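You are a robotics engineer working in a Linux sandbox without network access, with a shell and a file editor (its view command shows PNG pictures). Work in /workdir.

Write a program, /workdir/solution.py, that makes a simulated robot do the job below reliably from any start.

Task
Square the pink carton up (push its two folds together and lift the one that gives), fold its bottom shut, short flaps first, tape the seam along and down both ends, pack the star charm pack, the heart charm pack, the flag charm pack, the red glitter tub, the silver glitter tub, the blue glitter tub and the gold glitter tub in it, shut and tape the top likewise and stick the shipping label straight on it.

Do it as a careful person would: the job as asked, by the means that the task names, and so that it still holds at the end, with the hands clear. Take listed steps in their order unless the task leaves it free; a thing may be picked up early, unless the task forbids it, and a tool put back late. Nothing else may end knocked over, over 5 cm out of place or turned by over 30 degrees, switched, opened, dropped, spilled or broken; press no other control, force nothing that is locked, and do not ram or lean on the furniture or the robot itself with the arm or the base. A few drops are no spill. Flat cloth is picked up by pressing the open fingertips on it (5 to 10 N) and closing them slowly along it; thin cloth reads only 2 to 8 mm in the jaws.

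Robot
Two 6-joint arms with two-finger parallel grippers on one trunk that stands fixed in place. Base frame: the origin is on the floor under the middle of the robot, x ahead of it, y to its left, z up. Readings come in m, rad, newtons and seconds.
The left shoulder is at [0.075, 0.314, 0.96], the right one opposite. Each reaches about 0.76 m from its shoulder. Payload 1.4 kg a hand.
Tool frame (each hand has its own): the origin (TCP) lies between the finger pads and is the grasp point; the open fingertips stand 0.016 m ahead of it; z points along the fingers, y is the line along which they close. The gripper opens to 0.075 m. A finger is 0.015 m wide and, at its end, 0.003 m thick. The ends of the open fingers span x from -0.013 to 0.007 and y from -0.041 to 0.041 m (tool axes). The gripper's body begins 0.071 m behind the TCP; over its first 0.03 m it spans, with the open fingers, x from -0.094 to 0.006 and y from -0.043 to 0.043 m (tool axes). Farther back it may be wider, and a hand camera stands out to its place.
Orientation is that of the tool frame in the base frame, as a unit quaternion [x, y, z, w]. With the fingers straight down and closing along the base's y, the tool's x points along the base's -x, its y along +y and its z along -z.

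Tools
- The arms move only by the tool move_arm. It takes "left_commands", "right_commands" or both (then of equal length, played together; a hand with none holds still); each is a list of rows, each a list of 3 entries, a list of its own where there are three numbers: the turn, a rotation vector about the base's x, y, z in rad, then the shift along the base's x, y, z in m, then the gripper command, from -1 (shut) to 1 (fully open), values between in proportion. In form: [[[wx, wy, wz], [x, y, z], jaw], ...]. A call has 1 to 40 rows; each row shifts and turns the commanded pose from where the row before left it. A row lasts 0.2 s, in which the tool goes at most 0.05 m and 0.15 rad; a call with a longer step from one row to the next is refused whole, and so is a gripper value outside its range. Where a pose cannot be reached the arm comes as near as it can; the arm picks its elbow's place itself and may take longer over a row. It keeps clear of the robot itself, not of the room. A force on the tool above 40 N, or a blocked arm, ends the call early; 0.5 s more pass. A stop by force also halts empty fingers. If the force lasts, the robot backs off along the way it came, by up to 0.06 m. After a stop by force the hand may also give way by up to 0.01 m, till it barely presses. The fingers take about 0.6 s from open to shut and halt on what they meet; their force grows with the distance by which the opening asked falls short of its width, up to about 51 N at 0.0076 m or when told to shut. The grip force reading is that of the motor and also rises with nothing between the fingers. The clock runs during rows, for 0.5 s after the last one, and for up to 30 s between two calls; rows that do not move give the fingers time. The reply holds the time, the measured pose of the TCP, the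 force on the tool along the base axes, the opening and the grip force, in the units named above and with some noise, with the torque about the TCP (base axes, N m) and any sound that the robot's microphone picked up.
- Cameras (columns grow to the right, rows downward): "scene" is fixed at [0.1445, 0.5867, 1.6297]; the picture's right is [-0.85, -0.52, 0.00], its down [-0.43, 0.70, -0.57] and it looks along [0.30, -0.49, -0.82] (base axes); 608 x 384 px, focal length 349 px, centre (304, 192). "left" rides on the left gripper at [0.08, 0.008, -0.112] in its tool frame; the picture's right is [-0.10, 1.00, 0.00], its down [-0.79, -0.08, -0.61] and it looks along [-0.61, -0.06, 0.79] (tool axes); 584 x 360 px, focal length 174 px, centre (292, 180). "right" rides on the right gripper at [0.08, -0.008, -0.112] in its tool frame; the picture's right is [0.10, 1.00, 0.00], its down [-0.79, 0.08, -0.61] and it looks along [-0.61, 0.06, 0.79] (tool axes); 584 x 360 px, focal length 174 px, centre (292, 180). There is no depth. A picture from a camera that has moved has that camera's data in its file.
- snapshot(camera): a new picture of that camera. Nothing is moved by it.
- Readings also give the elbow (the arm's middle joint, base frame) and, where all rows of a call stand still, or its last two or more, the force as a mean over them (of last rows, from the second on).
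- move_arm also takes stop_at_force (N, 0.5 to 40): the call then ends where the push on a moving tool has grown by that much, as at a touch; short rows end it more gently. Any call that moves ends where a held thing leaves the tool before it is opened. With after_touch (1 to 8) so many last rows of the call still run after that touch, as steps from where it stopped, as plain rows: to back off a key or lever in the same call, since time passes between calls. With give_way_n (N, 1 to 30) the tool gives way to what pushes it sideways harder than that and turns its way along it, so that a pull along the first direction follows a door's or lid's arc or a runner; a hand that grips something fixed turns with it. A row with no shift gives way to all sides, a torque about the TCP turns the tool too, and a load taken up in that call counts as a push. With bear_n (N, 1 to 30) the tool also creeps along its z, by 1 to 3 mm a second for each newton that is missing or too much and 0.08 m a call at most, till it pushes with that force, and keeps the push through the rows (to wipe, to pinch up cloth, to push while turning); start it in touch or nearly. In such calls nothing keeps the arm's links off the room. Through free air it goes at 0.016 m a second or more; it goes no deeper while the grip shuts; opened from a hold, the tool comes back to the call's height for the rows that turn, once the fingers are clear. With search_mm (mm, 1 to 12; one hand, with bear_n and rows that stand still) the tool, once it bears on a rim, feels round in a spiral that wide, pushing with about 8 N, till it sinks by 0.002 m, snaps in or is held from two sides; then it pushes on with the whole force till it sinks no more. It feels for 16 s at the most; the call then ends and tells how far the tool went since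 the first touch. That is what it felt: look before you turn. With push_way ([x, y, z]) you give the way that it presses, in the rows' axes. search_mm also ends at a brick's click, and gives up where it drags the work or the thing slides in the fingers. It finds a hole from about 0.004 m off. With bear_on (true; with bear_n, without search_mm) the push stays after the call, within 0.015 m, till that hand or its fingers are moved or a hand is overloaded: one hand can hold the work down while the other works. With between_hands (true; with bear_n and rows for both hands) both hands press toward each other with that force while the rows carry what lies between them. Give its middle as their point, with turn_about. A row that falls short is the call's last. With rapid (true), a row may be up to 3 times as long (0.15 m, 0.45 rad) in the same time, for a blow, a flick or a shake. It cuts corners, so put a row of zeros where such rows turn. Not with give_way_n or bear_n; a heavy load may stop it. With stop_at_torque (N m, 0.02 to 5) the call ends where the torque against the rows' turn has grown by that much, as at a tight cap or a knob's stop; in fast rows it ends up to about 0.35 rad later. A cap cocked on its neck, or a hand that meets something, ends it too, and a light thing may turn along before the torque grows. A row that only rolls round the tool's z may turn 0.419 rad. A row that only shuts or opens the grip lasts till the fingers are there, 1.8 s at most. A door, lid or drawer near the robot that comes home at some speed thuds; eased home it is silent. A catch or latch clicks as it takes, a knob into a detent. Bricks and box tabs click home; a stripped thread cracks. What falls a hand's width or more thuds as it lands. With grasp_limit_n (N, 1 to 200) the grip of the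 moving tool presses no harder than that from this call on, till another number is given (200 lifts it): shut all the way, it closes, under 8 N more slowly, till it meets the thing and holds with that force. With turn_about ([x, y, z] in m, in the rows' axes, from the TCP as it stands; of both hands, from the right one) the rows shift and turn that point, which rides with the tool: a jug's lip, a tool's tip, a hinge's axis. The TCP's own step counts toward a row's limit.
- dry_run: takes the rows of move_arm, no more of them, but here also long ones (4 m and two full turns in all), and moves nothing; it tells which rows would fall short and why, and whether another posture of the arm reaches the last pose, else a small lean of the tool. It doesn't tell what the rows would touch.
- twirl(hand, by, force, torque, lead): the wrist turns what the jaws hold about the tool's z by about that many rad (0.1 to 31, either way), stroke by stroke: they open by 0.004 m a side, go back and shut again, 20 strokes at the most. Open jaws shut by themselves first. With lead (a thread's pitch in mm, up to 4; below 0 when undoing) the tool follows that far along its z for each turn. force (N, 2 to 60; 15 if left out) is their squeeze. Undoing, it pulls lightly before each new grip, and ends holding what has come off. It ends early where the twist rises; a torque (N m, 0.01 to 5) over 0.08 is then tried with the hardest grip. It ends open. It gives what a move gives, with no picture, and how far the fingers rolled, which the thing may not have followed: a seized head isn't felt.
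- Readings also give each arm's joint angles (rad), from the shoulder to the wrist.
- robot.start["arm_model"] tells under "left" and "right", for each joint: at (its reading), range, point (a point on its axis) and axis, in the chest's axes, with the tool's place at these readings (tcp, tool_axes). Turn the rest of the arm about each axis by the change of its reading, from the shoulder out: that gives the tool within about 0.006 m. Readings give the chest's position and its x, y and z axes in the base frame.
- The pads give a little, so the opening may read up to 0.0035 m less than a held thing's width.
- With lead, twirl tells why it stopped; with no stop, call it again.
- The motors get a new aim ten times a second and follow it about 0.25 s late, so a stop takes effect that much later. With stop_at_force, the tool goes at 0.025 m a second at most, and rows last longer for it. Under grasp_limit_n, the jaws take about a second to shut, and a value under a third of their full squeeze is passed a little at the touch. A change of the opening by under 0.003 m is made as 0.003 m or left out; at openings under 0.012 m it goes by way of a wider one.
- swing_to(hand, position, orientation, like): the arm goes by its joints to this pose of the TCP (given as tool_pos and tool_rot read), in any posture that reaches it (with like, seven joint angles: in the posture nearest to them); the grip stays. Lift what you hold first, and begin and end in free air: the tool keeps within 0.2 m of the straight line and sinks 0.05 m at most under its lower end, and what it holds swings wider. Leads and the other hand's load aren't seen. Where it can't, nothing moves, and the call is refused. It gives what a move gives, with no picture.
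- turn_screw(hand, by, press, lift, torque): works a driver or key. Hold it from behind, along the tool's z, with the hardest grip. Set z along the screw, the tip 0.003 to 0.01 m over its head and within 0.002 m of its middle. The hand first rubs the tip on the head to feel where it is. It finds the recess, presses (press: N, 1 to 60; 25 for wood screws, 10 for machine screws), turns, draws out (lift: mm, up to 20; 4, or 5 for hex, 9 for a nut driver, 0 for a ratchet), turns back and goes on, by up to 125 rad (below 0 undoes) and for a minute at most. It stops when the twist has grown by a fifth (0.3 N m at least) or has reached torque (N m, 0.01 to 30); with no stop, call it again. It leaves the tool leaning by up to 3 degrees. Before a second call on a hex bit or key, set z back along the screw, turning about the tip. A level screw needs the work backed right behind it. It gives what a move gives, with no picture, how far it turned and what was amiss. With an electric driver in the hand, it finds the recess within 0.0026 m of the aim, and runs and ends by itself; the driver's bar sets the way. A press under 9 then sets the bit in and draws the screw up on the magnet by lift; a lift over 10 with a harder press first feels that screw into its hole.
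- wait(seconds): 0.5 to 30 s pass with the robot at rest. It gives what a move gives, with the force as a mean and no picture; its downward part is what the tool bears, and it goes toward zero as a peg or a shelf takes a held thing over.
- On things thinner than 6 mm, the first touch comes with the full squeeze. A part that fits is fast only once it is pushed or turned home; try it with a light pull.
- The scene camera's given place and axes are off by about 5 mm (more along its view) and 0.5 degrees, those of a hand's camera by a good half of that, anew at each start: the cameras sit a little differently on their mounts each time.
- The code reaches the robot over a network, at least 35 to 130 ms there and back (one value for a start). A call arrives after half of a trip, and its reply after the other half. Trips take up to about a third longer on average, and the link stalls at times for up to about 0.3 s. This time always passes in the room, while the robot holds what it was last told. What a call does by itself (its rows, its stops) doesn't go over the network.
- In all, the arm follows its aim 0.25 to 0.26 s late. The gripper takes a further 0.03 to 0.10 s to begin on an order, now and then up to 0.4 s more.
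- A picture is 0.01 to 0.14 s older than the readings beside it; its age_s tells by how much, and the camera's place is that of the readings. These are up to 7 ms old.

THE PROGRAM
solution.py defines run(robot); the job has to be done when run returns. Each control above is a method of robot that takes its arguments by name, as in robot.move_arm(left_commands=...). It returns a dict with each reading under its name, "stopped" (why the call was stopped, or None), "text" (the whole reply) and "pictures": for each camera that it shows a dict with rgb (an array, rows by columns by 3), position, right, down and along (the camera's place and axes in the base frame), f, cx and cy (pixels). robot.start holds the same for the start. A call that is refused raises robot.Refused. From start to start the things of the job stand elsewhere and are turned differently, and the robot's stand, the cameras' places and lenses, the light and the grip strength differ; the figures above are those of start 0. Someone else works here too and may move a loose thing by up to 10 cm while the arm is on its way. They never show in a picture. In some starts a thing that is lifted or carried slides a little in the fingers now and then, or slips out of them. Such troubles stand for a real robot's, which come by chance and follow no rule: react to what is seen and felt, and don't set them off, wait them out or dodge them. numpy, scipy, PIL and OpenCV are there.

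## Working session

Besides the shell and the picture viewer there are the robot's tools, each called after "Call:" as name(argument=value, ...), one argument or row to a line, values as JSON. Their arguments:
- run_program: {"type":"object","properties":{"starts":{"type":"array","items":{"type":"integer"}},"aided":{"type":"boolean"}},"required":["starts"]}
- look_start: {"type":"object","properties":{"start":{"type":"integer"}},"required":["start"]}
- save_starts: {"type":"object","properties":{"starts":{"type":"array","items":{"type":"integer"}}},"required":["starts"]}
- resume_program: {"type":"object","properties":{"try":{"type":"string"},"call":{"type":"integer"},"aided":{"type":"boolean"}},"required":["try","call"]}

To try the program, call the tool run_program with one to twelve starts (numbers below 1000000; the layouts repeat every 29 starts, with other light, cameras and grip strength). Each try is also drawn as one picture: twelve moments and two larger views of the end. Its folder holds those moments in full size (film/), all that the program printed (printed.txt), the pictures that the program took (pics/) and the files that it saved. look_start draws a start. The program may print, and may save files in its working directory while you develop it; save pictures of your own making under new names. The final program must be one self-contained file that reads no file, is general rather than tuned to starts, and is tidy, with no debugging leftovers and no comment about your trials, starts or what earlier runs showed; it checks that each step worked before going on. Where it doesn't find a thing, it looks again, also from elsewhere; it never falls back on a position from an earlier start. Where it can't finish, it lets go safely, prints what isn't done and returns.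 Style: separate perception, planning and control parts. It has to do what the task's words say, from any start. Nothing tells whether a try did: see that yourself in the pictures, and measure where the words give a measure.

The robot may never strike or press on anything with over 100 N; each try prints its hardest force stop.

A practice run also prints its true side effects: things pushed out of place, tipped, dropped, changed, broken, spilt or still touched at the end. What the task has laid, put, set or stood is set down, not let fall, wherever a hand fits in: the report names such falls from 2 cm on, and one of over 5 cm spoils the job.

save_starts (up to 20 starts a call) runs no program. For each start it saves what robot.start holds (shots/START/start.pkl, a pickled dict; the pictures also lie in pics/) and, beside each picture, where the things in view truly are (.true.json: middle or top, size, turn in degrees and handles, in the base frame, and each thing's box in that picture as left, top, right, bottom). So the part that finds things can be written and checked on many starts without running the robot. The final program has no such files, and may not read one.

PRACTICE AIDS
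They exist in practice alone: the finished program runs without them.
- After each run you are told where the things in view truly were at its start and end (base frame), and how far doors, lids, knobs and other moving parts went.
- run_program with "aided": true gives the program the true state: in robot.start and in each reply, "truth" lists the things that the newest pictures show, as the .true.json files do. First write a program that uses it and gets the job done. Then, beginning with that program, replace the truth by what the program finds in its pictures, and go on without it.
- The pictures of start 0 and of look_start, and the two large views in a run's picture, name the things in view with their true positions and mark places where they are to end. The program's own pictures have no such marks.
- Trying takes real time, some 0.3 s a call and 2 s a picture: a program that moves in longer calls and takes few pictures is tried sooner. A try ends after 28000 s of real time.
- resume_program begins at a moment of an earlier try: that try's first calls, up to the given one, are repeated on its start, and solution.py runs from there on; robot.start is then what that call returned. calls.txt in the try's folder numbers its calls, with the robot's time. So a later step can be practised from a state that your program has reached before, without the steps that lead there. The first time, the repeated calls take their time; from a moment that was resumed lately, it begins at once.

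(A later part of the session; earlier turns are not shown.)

```bash
cd /workdir; for s in 172 195; do echo ==== $s; grep -v "heard" runs/079_start$s/printed.txt | cut -c1-260; done
```

```text
==== 172

## call 51 t=93 ['make_room:63', 'make_room:196', 'clear:178', '<genexpr>:178', 'put_by:172']
Trying again to make room: the left hand missed the star charm pack.

## call 204 t=286 ['cleared:55', 'start_long_flap:216', 'carton:64', 'expect:18']
Trying again to start the bottom's first long flap: the carton is not seen as it should be.

## call 213 t=298 ['recover:79', 'carton_anew:77', 'carton:64', 'expect:18']
Trying again to start the bottom's first long flap: the carton is not seen as it should be.

## call 222 t=310 ['recover:79', 'carton_anew:77', 'carton:64', 'expect:18']
Trying again to start the bottom's first long flap: the carton is not seen as it should be.

## call 231 t=322 ['recover:79', 'carton_anew:77', 'carton:64', 'expect:18']
Giving up: the carton is not seen as it should be. Not done: start the bottom's first long flap; fold the bottom's long flaps; tape the bottom; lay the carton on its side; stand it upright; open its top wide; pack 1 of the goods; pack 2 of the goods; pack 3 of








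end
==== 195
[448 c321] tape the bottom C(550,-103,866) y139 t90 bbf=90 bw=91 fbf=90 lbf=90 lw=89 rbf=90 rw=89
[525 c375] stand it upright C(579,-139,792) y-77 t90 bbf=90 btf=-16 bw=91 fbf=90 lbf=90 lw=89 rbf=90 rw=89
[545 c390] open its top wide C(579,-142,792) y-76 t90 bbf=90 btf=-16 bw=91 fbf=90 lbf=90 ltf=-32 lw=89 rbf=90 rtf=-27 rw=89
  bent C(577,-144,792) y-77 t90 btf=-14 bw=91 ftf=12 ltf=-32 lw=89 rtf=-27
[1003 c676] force a jam C(577,-143,792) y-77 t90 btf=-14 ltf=-32 lw=89 rtf=-27 rw=89
   lag -4   lag 3   lag 2   lag 0   lag 4   lag 3   lag 1   lag -1   lag 2   lag 2   lag -7   lag -17[1024 c694] fold the top's short flaps C(575,-145,792) y-78 t90 btf=-14 bw=91 lbf=90 ltf=64 lw=89 rbf=90 rtf=63 rw=89
[1061 c726] start the top's first long flap C(554,-102,792) y-42 t90 btf=-14 bw=91 ftf=32 lbf=90 ltf=87 lw=89 rbf=90 rtf=83 rw=89
[1082 c746] fold the top's long flaps C(555,-101,792) y-41 t90 btf=42 bw=92 ftf=52 ltf=88 lw=88 rbf=90 rtf=88 rw=88
[1113 c769] gun (487,-479,769) y-24 att 0 true [0.49, -0.478, 0.769] -23.0 t0 
      ! {'right hand out of reach, approached as far as the arm can': 'row 2 (row 2: the arm would meet the other arm; short by 0.003 m and 0.017 rad)'}

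## call 823 t=1188 ['tape:157', 'lay_strip:136', 'round_edge:108', 'press:41', 'go_on:31']
      ! {'left hand out of reach, approached as far as the arm can': 'row 1 (row 1: the arm would meet the other arm; short by 0.04 m and 0.157 rad)', 'right hand out of reach, a

## call 824 t=1189 ['tape:157', 'lay_strip:136', 'round_edge:108', 'press:41', 'go_on:31']
      ! {'right hand out of reach, approached as far as the arm can': 'row 1 (row 1: the arm would meet the other arm; short by 0.009 m and 0.052 rad)'}

## call 825 t=1190 ['tape:157', 'lay_strip:136', 'round_edge:108', 'press:41', 'go_on:31']
      ! {'right hand out of reach, approached as far as the arm can': 'row 1 (row 1: the arm would meet the other arm; short by 0.008 m and 0.052 rad)'}

## call 826 t=1191 ['tape:157', 'lay_strip:136', 'round_edge:108', 'press:41', 'go_on:31']
Trying again to tape the top: the arm was stopped: right hand out of reach, approached as far as the arm can.

## call 828 t=1198 ['recover:77', 'let_go:72', 'put:285', 'lower:273', 'go:19']
Trying again to tape the top: the arm was stopped: right hand out of reach, approached as far as the arm can.
[1338 c926] tape the top C(551,-78,792) y-40 t90 btf=90 bw=92 ftf=90 ltf=90 lw=88 rtf=90 rw=88
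[1370 c948] gun (488,-480,769) y-24 att 0 true [0.49, -0.479, 0.769] -23.0 t0 
[1392 c963] put the gun back C(551,-78,792) y-40 t90 btf=90 bw=92 ftf=90 ltf=90 lw=88 rtf=90 rw=88








end
```

View /workdir/runs/079_start172/film.png

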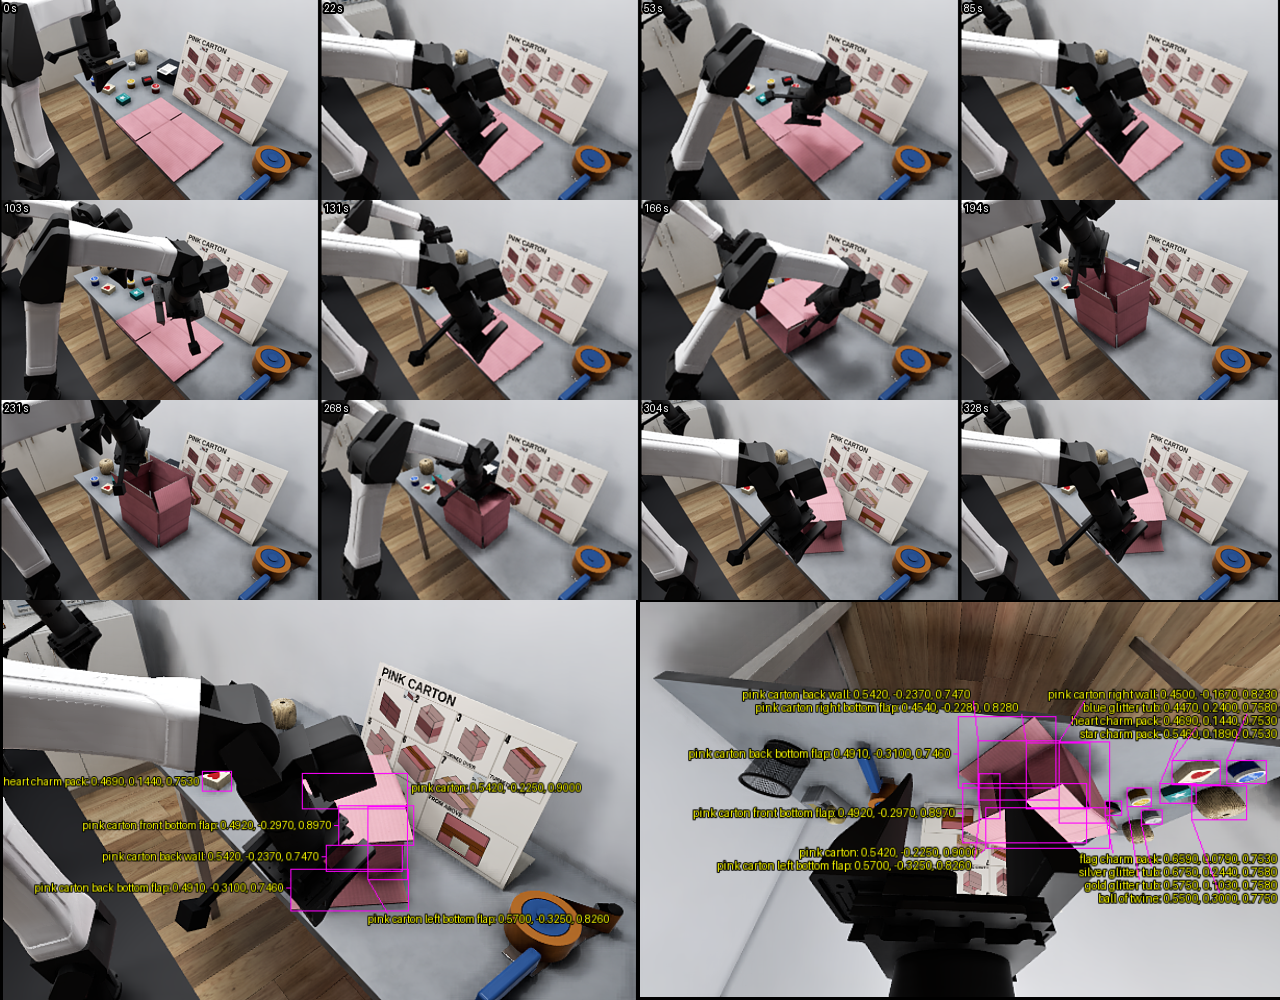

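```bash
cd /workdir && sed -n 200,352p prog/i_carry.py; cat prog/z_job.py
```

```text
                self.hand_over(kind, keep_out, partial(access, scene=scene))
        expect(min(clearance(footprint(thing), keep_out) for thing in scene.goods.values()) > -0.015, "the goods stay in the way")


class Gunner(Worker):
    """Handles the tape gun with the right hand.

    `held` is the tool's pose in the gun's frame; `berth` is where the gun is kept between its uses.
    """

    held = berth = None

    @staticmethod
    def lies_at(G, place, distance, angle):
        return np.less(gap(G, place), (distance, np.radians(angle))).all()

    def take(self, grip):
        scene = self.scene
        width = Gun.WIDTH if abs(grip[1, 1]) > 0.5 else Gun.THICKNESS
        for _ in range(4):
            before = scene.gun
            self.go({"right": hover(before @ grip)}, jaw_for(width + 0.037))
            self.eyes.gun(before)
            if self.lies_at(scene.gun, before, 0.015, 15):
                break
        else:
            raise Trouble("the tape gun is not where it was seen")
        seen = scene.gun
        if gap(self.rig.aim("right"), hover(seen @ grip))[0] > 0.03:
            self.go({"right": hover(seen @ grip)}, jaw_for(width + 0.037))
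        expect(self.descend("right", seen @ grip) < 0.009, "something is in the way of the fingers at the tape gun")
        self.grip("right", SHUT, width - 0.006, width + 0.005, "the tape gun")
        self.hold(grip @ frame((inv(seen @ grip) @ self.rig.pose("right"))[:3, 3] * [1, 0, 1]))
        scene.gun, scene.home = None, seen if self.berth is None else scene.home
        if self.berth is None or not self.lies_at(seen, self.berth, 0.03, 20):
            self.berth = seen
        self.rig.move({"right": shifted(seen @ grip, 0.04 * Z)}, speed=0.1)

    def hold(self, held, share=1.0):
        self.held = held
        self.rig.hands["right"].carry(Gun.spheres(inv(held)), share * Gun.WEIGHT, *apply(inv(held), [Gun.BALANCE, Gun.ROLLER]))

    def take_for_taping(self, keep_out):
        """Takes the gun up the other way round, after turning it on the table if it doesn't lie handily for that."""
        if gun_merit(self.scene.gun, TAPING, self.scene) < 0.3:
            berth = gun_berth(self.scene, keep_out, taping=True)
            expect(berth is not None, "there is no room to turn the tape gun")
            self.carry_to(berth)
        self.take(gun_grip(TAPING))

    def holds(self):
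        return self.rig.opening("right") > Gun.WIDTH - 0.006

    def take_stock(self):
        """The hands that still hold the gun."""
        if self.held is not None and not self.holds():
            self.rig.hands["right"].carry()
            self.held = None
        return [] if self.held is None else ["right"]

    def gauge(self):
        """Sees with the hand's own camera just how the gun sits in the fingers."""
        expect(self.holds(), "the tape gun has slipped out")
        view = self.eyes.view("right")
        T = view.pose @ inv(self.rig.hands["right"].bias.mount)
        G = gun_in_hand(view, T @ inv(self.held))
        expect(G is not None, "the tape gun has turned in the fingers")
        self.hold(inv(G) @ T)

    def lower(self, G):
        """Lets the table take over the gun's weight; returns the hand's pose."""
        T = G @ self.held
        above = first_in_reach("right", shifted(T, 0.04 * Z), shifted(backed(T, 0.02), 0.015 * Z))
        self.go({"right": above})
        if (early := self.settle("right", [blend(T, above, 0.55), shifted(T, 0.011 * Z)])) is not None:
            T = early
        self.hold(self.held, 0.4)
        self.rig.move({"right": T}, speed=0.03, hold=1)
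        self.hold(self.held, 0.0)
        self.rig.relax("right")
        self.rig.move({"right": T})
        self.held, self.scene.gun, self.berth = None, G, G
        return T

    def put(self, G):
        T = self.lower(G)
        self.let_go("right", jaw_for(0.06), first_in_reach("right", hover(T), shifted(backed(T, 0.045), 0.02 * Z), backed(T, 0.05)))
        self.eyes.gun(G)

    def carry_to(self, goal):
        """Lays the gun in a pose, changing the grip on the way if need be."""
        for _ in range(6):
            if best_way(self.scene.gun, self.scene)[1] < BRUSHING:
                self.swing()
                continue
            G = stopover(goal, self.scene)
            expect(G is not None, "there is no room to turn the tape gun")
            self.take(gun_grip(best_way(G, self.scene)[0]))
            self.put(G)
            if G is goal:
                return
        raise Trouble("the tape gun can't be brought to its place")

    def put_back(self):
        for _ in range(3):
            if self.lies_at(self.scene.gun, self.scene.home, 0.02, 12):
                return
            self.carry_to(self.scene.home)
        raise Trouble("the tape gun is not back in its place")

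    def lay_aside(self, keep_out):
        """Lays the gun out of the way; if it can be done, so that it is ready for taping."""
        berth = gun_berth(self.scene, keep_out, taping=True)
        berth = gun_berth(self.scene, keep_out, taping=False) if berth is None else berth
        expect(berth is not None, "there is no room for the tape gun")
        self.carry_to(berth)

    def make_room(self, keep_out, slack=0.0):
        if clearance(Gun.spheres(self.scene.gun), keep_out) < -slack:
            self.lay_aside(keep_out)

    def swing(self):
        """Draws the handle of a gun that can't be taken as it lies round toward the robot."""
        arc, value = swinging(self.scene)
        expect(value > BRUSHING, "the tape gun can't be got at")
        self.go({"right": hover(arc[0])}, SHUT)
        self.descend("right", arc[0])
        for T in arc[1:]:
            self.rig.track({"right": T}, speed=0.08)
        self.let_go("right", SHUT, [blend(*arc[-2:], 0.6), hover(blend(*arc[-2:], 0.6))])
        self.scene.gun = self.eyes.lost_gun()

    def tip(self, plan):
        self.take(plan.grip)
        self.lower(plan.rest @ plan.lean)
        self.let_go("right", jaw_for(Tipping.OPENING), plan.release(plan.rest)[1:])
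        self.scene.gun = self.eyes.lost_gun()

    def retrieve(self, keep_out):
        """If the gun has fallen, finds it, gets it to lie right and lays it out of the way."""
        scene = self.scene
        if scene.gun is not None and Gun.attitude(scene.gun) == 0:
            return
        scene.gun = self.eyes.lost_gun()
        for _ in range(8):
            if Gun.attitude(scene.gun) == 0:
                return self.lay_aside(keep_out)
            plan = Tipping(scene)
            if plan.rest is None:
                self.swing()
            else:
                self.tip(plan)
        raise Trouble("the tape gun doesn't come to lie right")
from n_label import *

# ---------------------------------------------------------------------------------------------------------------------
# The job
# ---------------------------------------------------------------------------------------------------------------------


class Job:
    ATTEMPTS = 4

    def __init__(self, robot):
        optics = Optics(robot.start["pictures"], {hand: read_pose(robot.start, hand) for hand in HANDS})
        self.rig = Rig(robot, optics.biases)
        self.eyes = Eyes(self.rig, optics)
        self.porter, self.gunner, self.folder, self.turner, self.labeller = (
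            skill(self.rig, self.eyes) for skill in (Porter, Gunner, Folder, Turner, Labeller))
        self.taper = Taper(self.rig, self.eyes, self.gunner, self.folder, self.turner)
        self.packer = Packer(self.rig, self.eyes, self.porter)
        self.troubles = Trouble, robot.Refused, ValueError, LookupError

    def steps(self):
        return [("find the things", self.eyes.survey),
                ("lay the gun aside", self.gun_aside),
                ("make room", self.make_room),
                ("square the carton up", self.with_room(self.folder.square)),
                ("stand it bottom up", self.with_room(self.folder.stand)),
                ("fold the bottom's short flaps", self.folder.fold_short_flaps),
                ("start the bottom's first long flap", self.with_room(self.folder.start_long_flap)),
                ("fold the bottom's long flaps", self.folder.fold_long_flaps),
                ("tape the bottom", self.taper.tape),
                ("lay the carton on its side", self.with_room(self.turner.lay_down)),
                ("stand it upright", self.with_room(self.folder.stand)),
                ("open its top wide", self.packer.flare),
                *((f"pack {count} of the goods", partial(self.packer.pack, count)) for count in range(1, len(GOODS) + 1)),
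                ("fold the top's short flaps", self.folder.fold_short_flaps),
                ("start the top's first long flap", self.folder.start_long_flap),
                ("fold the top's long flaps", self.folder.fold_long_flaps),
                ("tape the top", self.taper.tape),
                ("put the gun back", self.gunner.put_back),
                ("stick the label on", self.labeller.stick),
                ("smooth the label down", self.labeller.smooth)]

    def keep_out(self):
        scene = self.eyes.scene
        if scene.carton.lean < 80:
            return scene.working_room()
        flat = squaring_place(scene)
        return scene.working_room() + Folds(flat).room() + ([flat.solid()] if apart(flat, scene.carton) else [])

    def with_room(self, step):
        """A step that moves the carton about, done once whatever has got into its way is cleared off."""
        def cleared():
            self.gunner.make_room(self.keep_out(), slack=0.015)
            self.porter.clear(self.keep_out())
            step()

        return cleared

    def gun_aside(self):
        self.gunner.make_room(self.keep_out())

    def make_room(self):
        self.porter.make_room(self.keep_out())

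    def let_go(self):
        """Draws the hands back from their work and puts down what they hold; returns the hands that are free."""
        porter, gunner = self.porter, self.gunner
        porter.back_off(porter.take_stock() + gunner.take_stock() + self.labeller.take_stock())
        if porter.burden:
            porter.set_down(*porter.burden)
        if gunner.held is not None:
            gunner.put(gunner.berth)
        return [hand for hand in HANDS if hand not in self.labeller.take_stock()]

    def recover(self):
        """After a step has gone wrong, frees the hands and sees how things stand."""
        hands = self.let_go()
        if self.eyes.scene is not None:
            self.eyes.carton_anew(hands)
            self.gunner.retrieve(self.keep_out())

    def persist(self, words, step):
        for attempt in range(1, self.ATTEMPTS + 1):
            try:
                if attempt > 1:
                    self.recover()
                return step()
            except self.troubles as trouble:
                if attempt == self.ATTEMPTS:
                    raise
                print(f"Trying again to {words}: {trouble}.")

    def withdraw(self, unfinished):
        for _ in range(self.ATTEMPTS):
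            try:
                if unfinished:
                    self.let_go()
                return self.rig.travel(REST, UNSURVEYED if self.eyes.scene is None else self.eyes.scene.solids())
            except self.troubles as trouble:
                print(f"While withdrawing: {trouble}.")

    def run(self):
        steps = self.steps()
        while steps:
            try:
                self.persist(*steps[0])
            except self.troubles as trouble:
                print(f"Giving up: {trouble}. Not done: {'; '.join(words for words, _ in steps)}.")
                break
            steps.pop(0)
        self.withdraw(unfinished=bool(steps))


def run(robot):
    Job(robot).run()
```

```bash
cd /workdir && cat prog/j_folds.py; sed -n 150,197p prog/h_eyes.py; sed -n 10,80p prog/h_eyes.py
```

```text
from i_carry import *

# ---------------------------------------------------------------------------------------------------------------------
# Control: squaring the carton up, standing it and folding its flaps
# ---------------------------------------------------------------------------------------------------------------------


class Folder(Worker):
    """Works on the open carton. Short flaps are folded while it stands ACROSS the table, long ones at a SLANT.

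    `jammed` is set when the short flaps have caught on a long one that leans inward.
    """

    jammed = False

    def slide(self, goal):
        """Draws the flat carton over the table under the fingertips of both hands."""
        rig, carton = self.rig, self.scene.carton
        self.go({hand: sliding(carton, hand, 0.06) for hand in HANDS}, SHUT)
        rig.track({hand: sliding(carton, hand, 0.012) for hand in HANDS}, speed=0.1)
        rig.move({hand: (sliding(carton, hand), -5 * Z) for hand in HANDS}, speed=0.04)
        self.scene.becoming = (goal,)
        for share in (0.3, 0.65, 1.0):
            rig.track({hand: (sliding(partway(carton, goal, share), hand), -5 * Z) for hand in HANDS}, speed=0.06)
        rig.relax()
        rig.move({hand: sliding(goal, hand, 0.05) for hand in HANDS}, speed=0.1)
        self.eyes.carton(goal, lean=0)

    def squeeze(self, folds, left):
        """Pushes the flat carton's right fold till the left one is felt to meet the planted left fingers; returns their pose."""
        rig, across = self.rig, folds.across
        right = shifted(rig.aim("right"), (rig.lag("right")[2] + 0.003) * Z + 0.022 * across)
        rig.move({"left": (left, -8 * Z), "right": [shifted(right, 0.002 * Z - 0.02 * across), right]}, speed=0.05)
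        for _ in range(4):
            rig.move({"left": (left, -8 * (across + Z)), "right": (right, 8 * across)}, speed=0.05, hold=1)
            ahead = rig.lag("right") @ across
            if ahead < 0.004:
                break
            right = shifted(right, (ahead + 0.003) * across)
        left = rig.pose("left")
        folds.feel(rig.pose("right"))
        expect(abs(folds.hinge[0] + LONG / 2) < 0.036, "the fingers missed the carton's folds")
        rig.move({"left": (left, -20 * across - 10 * Z), "right": folds.lifting(2)}, speed=0.05)
        return left

    def square(self):
        if abs(self.scene.carton.lean) < 20:
            return
        if self.scene.carton.lean > 80 and apart(goal := squaring_place(self.scene), self.scene.carton):
            self.slide(goal)
        rig, carton = self.rig, self.scene.carton
        self.scene.becoming = tuple(replace(carton, lean=lean) for lean in (6.0, 35.0, 62.0))
        folds = Folds(carton)
        left, right = folds.left(), folds.right()
        angles = [angle for angle in (7, 12, 20, 30, 45, 60, 75, 90, 100) if angle > 90 - carton.lean]
        flat = carton.lean > 80
        ready = shifted(right, HOVER) if flat else folds.lifting(90 - carton.lean, 0.05)[0]
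        rig.move({"left": SHUT, "right": jaw_for(Folds.CRADLE)})
        self.go({"left": shifted(left, HOVER), "right": ready})
        self.eyes.check_unmoved(*HANDS)
        down = {"left": left, "right": right} if flat else {"left": left}
        rig.track({hand: shifted(T, 0.022 * Z) for hand, T in down.items()}, speed=0.12)
        rig.move({hand: shifted(T, 0.01 * Z) for hand, T in down.items()}, speed=0.04)
        expect(rig.touch_down(down, 0.024), "the fingers don't meet the table")
        left, inward = rig.pose("left"), -folds.across
        if flat:
            left = self.squeeze(folds, left)
        for first in range(0, len(angles), 2):
            lifts = [folds.lifting(angle) for angle in angles[first:first + 2]]
            rig.move({"left": [(left, -(push @ inward) * inward - 8 * Z) for _, push in lifts], "right": lifts}, speed=0.1)
        rig.move({"right": folds.lifting(108)})
        rig.relax("left")
        rig.move({"left": [shifted(left, 0.012 * (Z - inward)), shifted(left, 0.08 * (Z - inward))]})
        rig.move({"right": [folds.lifting(angle) for angle in (120, 129, 135)]}, speed=0.1)
        rig.move({"right": [folds.lifting(120), folds.lifting(100)[0], shifted(folds.lifting(85)[0], 0.035 * (Z + inward))]}, speed=0.15)
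        expect(abs(self.eyes.carton(replace(carton, lean=6.0), lean=15).lean) < 20, "the carton did not stay square")

    def stand(self):
        """Stands the lying carton up by a flap of the end that faces the robot."""
        rig, lying = self.rig, self.scene.carton
        if lying.standing:
            return
        before, around, bent = upper_flap_grip(lying)
        self.go({"left": REST["left"], "right": before}, OPEN)
        self.eyes.check_unmoved("right")
        rig.track({"right": around}, speed=0.1)
        rig.move({"right": [(blend(around, bent, 0.5), 0.0), (bent, SHUT)]}, speed=0.04)
        self.grip("right", SHUT, 0.0005, 0.008, "the carton's flap")
        rig.relax("right")
        goal = self.scene.stood(lying)
        self.scene.becoming = goal, replace(goal, place=lying.place), replace(lying, place=goal.place)
        raised, over, down = shifted(bent, 0.1 * Z), standing_grip(goal, 17, 0.03, 0.055), standing_grip(goal, 15, 0, 0.005)
        rig.move({"right": raised}, speed=0.12)
        rig.track({"right": [frame((raised[:3, 3] + over[:3, 3]) / 2 + [-0.03, 0, 0.04], pointing(0, 30, -10)), over]})
        rig.move({"right": down}, speed=0.04, hold=1)
        self.let_go("right", 0.0, backed(down, 0.04))
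        self.eyes.carton(goal, lean=12, loose=SIDES)

    def draw_back(self):
        """Draws the standing carton back to where it was stood, by the flap at the right hand's side."""
        rig, carton = self.rig, self.scene.carton
        stood = self.scene.stood(carton)
        goal = replace(carton, place=stood.place, yaw=stood.yaw)

        def pose(share, rise):
            return standing_grip(partway(carton, goal, share), -carton.angle("right"), 0, rise)

        self.go({"left": REST["left"], "right": backed(pose(0, 0.005), 0.055)}, 0.0)
        rig.track({"right": pose(0, 0.005)}, speed=0.1)
        self.grip("right", SHUT, 0.0005, 0.008, "the long flap")
        self.scene.becoming = (goal,)
        for share in (0.3, 0.65, 1, 1):
            rig.track({"right": pose(share, 0.008)}, speed=0.07, turn=0.4)
        self.scene.carton = goal
        if self.jammed:
            rig.track({"right": pose(1, 0.004)}, speed=0.05)
            self.splay()
        self.let_go("right", 0.0, backed(pose(1, 0.005), 0.055))
        self.eyes.carton(self.scene.carton, loose=goal.loose())

    def splay(self):
        """Bends the farther long flap a little outward while the right hand holds the carton."""
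        rig, scene = self.rig, self.scene
        self.go({"left": shifted(splaying(scene.carton, 6, 0.014)[0], 0.045 * Z)}, SHUT)
        carton = self.eyes.glance("left") or scene.carton
        rig.track({"left": splaying(carton, 6, 0.014)[0]}, speed=0.1)
        for angle in (-4, -14, -24):
            rig.track({"left": splaying(carton, angle)}, speed=0.08)
        rig.relax("left")
        back = splaying(carton, 0, 0.008)[0]
        rig.move({"left": [back, shifted(back, 0.05 * Z)]}, speed=0.1)
        scene.carton, self.jammed = carton.folded(left=-6), False

    def ramp_down(self, side):
        """Starts a short flap off, bearing on it so steeply that the open carton neither slides nor folds flat."""
        rig, carton = self.rig, self.scene.carton
        start = max(0.0, carton.angle(side))
        ready = shifted(ramping(carton, side, start), 0.012 * Z + 0.004 * hinge_axes(carton, side)[0])
        self.go({"right": shifted(ready, 0.015 * Z)}, SHUT)
        rig.track({"right": ready})
        for angle in (12, 24, 35, 44, 52):
            rig.move({"right": (ramping(carton, side, max(angle, start)), -4 * Z)})
            rig.correct("right", gain=0.5)
        rig.relax("right")
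        rig.move({"right": [ramping(carton, side, 35, 0.002), shifted(ramping(carton, side, 20, 0.006), 0.03 * Z)]}, speed=0.12)
        self.eyes.carton(carton.folded(**{side: 28.0}), loose=(side,))

    def fold_short_flaps(self):
        """Bends both short flaps far inward at once, so that they stay nearly shut."""
        if self.jammed:
            self.draw_back()
        rig, carton = self.rig, self.scene.carton
        if not carton.floored and min(carton.angle("near"), carton.angle("far")) < 18:
            for side in ("far", "near"):
                self.go({"left": REST["left"]})
                self.ramp_down(side)
            carton = self.scene.carton
        starts = dict(zip(HANDS, (carton.angle("near"), carton.angle("far"))))
        self.scene.becoming = (carton.folded(near=65, far=65),)
        self.go({hand: overbending(carton, hand, starts[hand], 0.035) for hand in HANDS}, SHUT)
        rig.track({hand: overbending(carton, hand, starts[hand], 0.012) for hand in HANDS})
        for angle in (-15, 0, 15, 30, 45, 60, 75, 90, 105, 120, 132, 140)[:-1 if carton.floored else None]:
            if angle > min(starts.values()):
                rig.track({hand: overbending(carton, hand, max(angle, starts[hand] + 5)) for hand in HANDS})
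                self.jammed = carton.floored and angle < 50 and (rig.lag("right") - rig.lag("left")) @ carton.frame()[:3, 0] > 0.022
                expect(not self.jammed, "the short flaps catch on a long one")
        rig.relax()
        rig.move({hand: [overbending(carton, hand, *at) for at in ((115, 0.002), (80, 0.006), (50, 0.02), (20, 0.03))] for hand in HANDS},
                 speed=0.12)
        carton = self.eyes.carton(carton.folded(near=66, far=66), loose=SIDES)
        least = min(carton.angle("near"), carton.angle("far"))
        self.jammed = carton.floored and least < 15
        expect(least > 52, "a short flap sprang back")

    def tuck(self, grip):
        """Bends the gripped left flap in over the short ones while the right hand holds these down."""
        rig, carton = self.rig, self.scene.carton
        start = carton.angle("near")
        rig.track({"right": between_flaps(carton, start, 0.01)}, speed=0.12)
        for angle in (75, 88, 100, 100):
            rig.track({"right": (between_flaps(carton, max(angle, start)), -0.22 * max(angle - start, 0) * Z)}, speed=0.05)
        expect(rig.lag("right")[2] < 0.008, "the short flaps don't go down")
        for angle in (15, 30, 45):
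            rig.track({"left": (grip.pose(carton, max(angle, carton.angle("left"))), -0.05 * angle * Z)})
        rig.relax("right")
        rig.move({"right": [between_flaps(carton, 100, 0.03), between_flaps(carton, 100, 0.14)]}, speed=0.15)
        self.go({"right": vantage("right", carton, self.scene.solids())})
        for angle in (58, 70):
            rig.track({"left": (grip.pose(carton, angle), -0.08 * angle * Z)})
        rig.relax("left")
        rig.move({"left": grip.pose(carton, 38)})

    def start_long_flap(self):
        """Gets the left flap in over the short ones, which it then holds by itself, and draws the carton to its slant by it."""
        if not FlapGrip(self.scene.carton).within_reach:
            self.draw_back()
        rig, carton = self.rig, self.scene.carton
        goal = replace(carton, place=self.scene.bench(), yaw=SLANT - 3).folded(left=32, near=86, far=86)
        start, grip = carton.angle("left"), FlapGrip(carton)
        tucked = carton.loose() == HANDS and start > 22
        if tucked and abs(carton.yaw - goal.yaw) < 9:
            return
        right = vantage("right", carton, self.scene.solids()) if tucked else between_flaps(carton, 100, 0.14)
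        self.go({"left": grip.pose(carton, start, 0.06)}, 0.2)
        self.go({"right": right}, OPEN)
        self.eyes.check_unmoved(*HANDS)
        rig.track({"left": grip.pose(carton, start)}, speed=0.1)
        rig.move({"left": grip.pose(carton, start)})
        self.grip("left", SHUT, 0.0005, 0.008, "the long flap")
        self.scene.becoming = replace(carton, flaps=goal.flaps), goal
        if not tucked:
            self.tuck(grip)
        for share in (0, 0.3, 0.65, 1, 1):
            rig.track({"left": shifted(grip.pose(partway(carton, goal, share), 38), 0.003 * Z)}, speed=0.07, turn=0.4)
        self.let_go("left", -0.3, grip.pose(goal, 38, 0.06))
        carton = self.eyes.carton(goal, loose=HANDS)
        expect(carton.angle("left") > 22, "the long flap did not go in over the short ones")
        expect(abs(carton.yaw - goal.yaw) < 9, "the carton did not turn")

    def fold_long_flaps(self):
        """Presses both long flaps shut at once, from opposite sides; they then stay half shut."""
        rig, carton = self.rig, self.scene.carton
        starts = {side: carton.angle(side) - 3 for side in HANDS}
        self.scene.becoming = (carton.folded(left=42, right=42),)
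        self.go({side: pressing(carton, side, starts[side], 0.035, 0.02) for side in HANDS}, SHUT)
        rig.track({side: pressing(carton, side, starts[side], 0.012) for side in HANDS})
        for left, against in ((38, 12), (48, 16), (60, 16), (74, 15), (86, 12), (93, 12)):
            angles = left, min(starts["right"] + against, 9)
            rig.track({side: (pressing(carton, side, max(angle, starts[side])), flap_push(carton, side, angle, starts[side]))
                       for side, angle in zip(HANDS, angles)})
        for angle in (10, 24, 40, 56, 70, 82, 93):
            push = flap_push(carton, "right", angle, starts["right"])
            rig.move({"left": (pressing(carton, "left", 93), -10 * Z - 0.6 * push * [1, 1, 0]),
                      "right": (pressing(carton, "right", max(angle, starts["right"])), push)})
            rig.correct("right")
        rig.relax()
        rig.move({side: [pressing(carton, side, *at) for at in ((70, 0.003), (48, 0.012), (35, 0.035))] for side in HANDS}, speed=0.1)
        carton = self.eyes.carton(carton.folded(left=42, right=42, near=88, far=88), loose=HANDS)
        expect(min(carton.angle("left"), carton.angle("right")) > 34, "a long flap sprang back")

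    def hold_shut(self):
        """Shuts both long flaps with the left fingers, which stay on them."""
        rig, carton = self.rig, self.scene.carton
        start = min(carton.angle("left"), carton.angle("right"), 80)
        self.go({"left": astride(carton, start, 0.04)[0]}, OPEN)
        rig.track({"left": astride(carton, start, 0.008)[0]}, speed=0.1)
        for angle in (55, 68, 80, 91):
            pose, opening = astride(carton, angle)
            rig.track({"left": (pose, jaw_for(opening), -11 * ramp(angle, start, 90) * Z)}, speed=0.05)
        self.scene.carton, self.scene.becoming = carton.folded(left=90, right=90, near=90, far=90), (carton,)
            return thing
        views, taken = [self.view(hand)], [other.place for other in self.scene.goods.values() if other.kind != thing.kind]
        seen, score = find_thing(views, thing.kind, thing.place - 0.02, thing.place + 0.02, taken)
        if score < 0.75 and (moved := find_thing(views, thing.kind, thing.place - 0.11, thing.place + 0.11, taken))[1] > 0.8:
            seen, score = moved
        turn = wrap(seen.yaw - thing.yaw, thing.kind.symmetry) if thing.kind.symmetry else 0.0
        return replace(seen, yaw=thing.yaw + turn) if score > 0.52 else None

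    def gun(self, guess):
        """Looks at the gun under the right hand, and farther round if it isn't there."""
        seen = gun_near([self.view("right")], guess)
        self.scene.gun = self.lost_gun() if seen is None else seen
        expect(Gun.attitude(self.scene.gun) == Gun.attitude(guess), "the tape gun has fallen over")

    def lost_gun(self):
        """The pose of the gun, wherever and however it lies, as it is seen from all round and then from above."""
        solids = self.scene.solids()
        views = [self.view("scene"), *self.tour("right", ROUND_GUN + OVER_GUN[:1], solids)]
        G = find_gun(views, Gun.ATTITUDES)
        if G is not None:
            hand, T = overhead(apply(G, Gun.GRIP)[:2], solids + Gun.solids(G))
            G = find_gun(views + self.tour(hand, [T], solids + Gun.solids(G)), Gun.ATTITUDES)
        expect(G is not None, "the tape gun is not found")
        return G

    def label(self):
        """Looks closely at the label on its feeder, and farther round if it isn't there."""
        scene = self.scene
        target = vec(*scene.label.place, TABLE + LABEL.height)
        options = [eye(target, 0.23, pointing(yaw, pitch)) for pitch in (30, 40, 50) for yaw in (-15, -30)]
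        self.rig.travel({"left": max(options, key=lambda T: merit("left", [T], scene.solids(), 0.075))}, scene.solids(), OPEN)
        label, score = find_thing([self.view("left")], LABEL, scene.label.place - 0.02, scene.label.place + 0.02)
        if score < 0.75:
            label, score = find_thing([self.view("scene"), *self.tour("left", OVER_GOODS, scene.solids())], LABEL, *LABEL_AREA)
        expect(score > 0.75, "the shipping label is not found")
        scene.label = label

    def label_on_feeder(self):
        """Tells whether the left hand, which is above the dark feeder, still sees white on it."""
        view, label = self.view("left"), self.scene.label
        rgb, seen = view.lookup(apply(upright(label.place, wrap(label.yaw, 180)), grid((0, -0.022), (0.04, 0.024), LABEL.height, 0.004)))
        return seen.any() and (rgb[seen].min(1) > 0.7 * view.table_grey()).mean() > 0.5

    def label_on(self, carton):
        """The label on the carton's top as the latest views of the carton show it, or None."""
        place = Sticker.place(carton)[:3, 3]
        label, score = find_thing(self.latest, LABEL, place[:2] - 0.02, place[:2] + 0.02, base=place[2] - LABEL.height)
        return label if score > 0.42 else None
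class Eyes:
    def __init__(self, rig, optics):
        self.rig, self.optics, self.scene, self.latest = rig, optics, None, []

    def view(self, camera, hide_loads=True):
        arms = np.vstack([self.rig.spheres(hand, hide_loads) for hand in HANDS if hand != camera])
        return self.optics.view(camera, self.rig.snapshot(camera), self.rig.opening(camera) if camera in HANDS else 0, arms)

    def tour(self, hand, poses, solids):
        views = []
        for T in poses:
            self.rig.travel({hand: T}, solids, OPEN)
            views.append(self.view(hand))
        self.rig.travel({hand: REST[hand]}, solids)
        return views

    def survey(self):
        """Calibrates the arms on the flat carton and finds everything."""
        self.rig.travel(REST, UNSURVEYED, OPEN)
        views = [self.view("scene")]
        for hand, above in zip(HANDS, (OVER_GOODS, OVER_GUN)):
            views += self.tour(hand, [ARMS[hand].pose(vec(*q)) for q in CALIBRATION[hand]] + above, UNSURVEYED)
        guess = search_carton(views[:1], Carton(vec(0.45, -0.18), -90, 88, standing=False), 0.18, 30)
        carton, agreement = self.optics.calibrate(views, fit_carton(views[:1], guess, 0, 0)[0])
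        expect(agreement > 0.7, "the flat carton is not found")
        self.rig.set_biases(self.optics.biases)
        gun = find_gun(views, [0])
        expect(gun is not None, "the tape gun is not found")
        label, score = find_thing(views, LABEL, *LABEL_AREA)
        expect(score > 0.7, "the shipping label is not found")
        front, side = table_edges(views)
        goods = find_goods(views, GOODS, front, [label.place])
        known = [carton.solid(), *Gun.solids(gun), *feeder(label), *(thing.solid() for thing in goods.values())]
        self.scene = Scene(carton, goods, gun, gun, label, front, side, find_clutter(views, front, side, known) + feeder(label))

    def carton(self, guess, hands=HANDS, lean=6.0, loose=()):
        """Looks at the carton with the fixed camera and from the given hands, which go to where they see it well.

        `loose` names the flaps whose angles are to be measured.
        """
        scene = self.scene
        scene.carton, scene.becoming = guess, (scene.carton, *scene.becoming)[:4]
        self.rig.travel({hand: vantage(hand, guess, scene.solids()) for hand in hands}, scene.solids())
        views = self.latest = [self.view(camera) for camera in ("scene", *hands)]
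        doubts = [12 if side in loose else 2 for side in SIDES]
        carton, fit = fit_carton(views, guess, lean, doubts)
        if fit.agreement < 0.75:
            other = fit_carton(views, search_carton(views, guess, 0.12, 30), lean, doubts)
            carton, fit = max((carton, fit), other, key=lambda found: found[1].count)
        for again in (True, False):
            fitted, carton = carton, carton.folded(**{side: flap_angle(views, carton, side, guess.angle(side)) for side in loose})
            if not again or max(abs(np.subtract(carton.flaps, fitted.flaps))) < 9:
                break
            carton, fit = fit_carton(views, carton, lean, 2)
        expect(fit.agreement > 0.45, "the carton is not seen as it should be")
        scene.carton, scene.becoming = carton, ()
        self.follow_goods()
        return carton

    def carton_anew(self, hands):
        """Finds the carton wherever it has got to, in whichever of its possible shapes."""
        scene = self.scene
        self.rig.travel({hand: REST[hand] for hand in hands}, scene.solids() + [shape.solid() for shape in scene.becoming])
        views = [self.view(camera) for camera in ("scene", *hands)]
        found = [fit_carton(views, guess, 12, [12 if side in shape.loose() else 1 for side in SIDES])
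                 for shape in (scene.carton, *scene.becoming) for guess in (shape, search_carton(views, shape, 0.12, 45))]
        best = max(found, key=lambda option: option[1].count * option[1].agreement)[0]
        self.carton(best, hands, lean=8, loose=best.loose())

    def glance(self, *hands):
        """The carton as seen from where the hands are now, or None if it isn't about where it was."""
```

```bash
cd /workdir && sed -n 176,206p runs/079_start172/calls.txt | cut -c1-330; ls runs/079_start172 runs/077_start166
```

```text
176 253.7 s snapshot
177 253.8 s snapshot
178 255.8 s move_arm
179 256.9 s move_arm
180 258.7 s move_arm
181 260.3 s move_arm
182 261.3 s move_arm
183 262.3 s move_arm
184 263.4 s move_arm
185 264.3 s move_arm
186 265.3 s move_arm
187 266.5 s move_arm
188 267.7 s move_arm
189 269.3 s move_arm
190 271.5 s move_arm
191 272.5 s move_arm
192 273.5 s move_arm
193 275.1 s move_arm
194 275.9 s move_arm
195 277.1 s move_arm
196 278.5 s move_arm
197 279.9 s move_arm
198 280.6 s move_arm
199 282.4 s move_arm
200 283.6 s move_arm
201 286.1 s move_arm
202 286.2 s snapshot
203 286.2 s snapshot
204 286.3 s snapshot
205 288.3 s move_arm
206 292.2 s move_arm
runs/077_start166:
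calls.txt
film.png
printed.txt
solution.py

runs/079_start172:
calls.txt
film.png
printed.txt
solution.py
```

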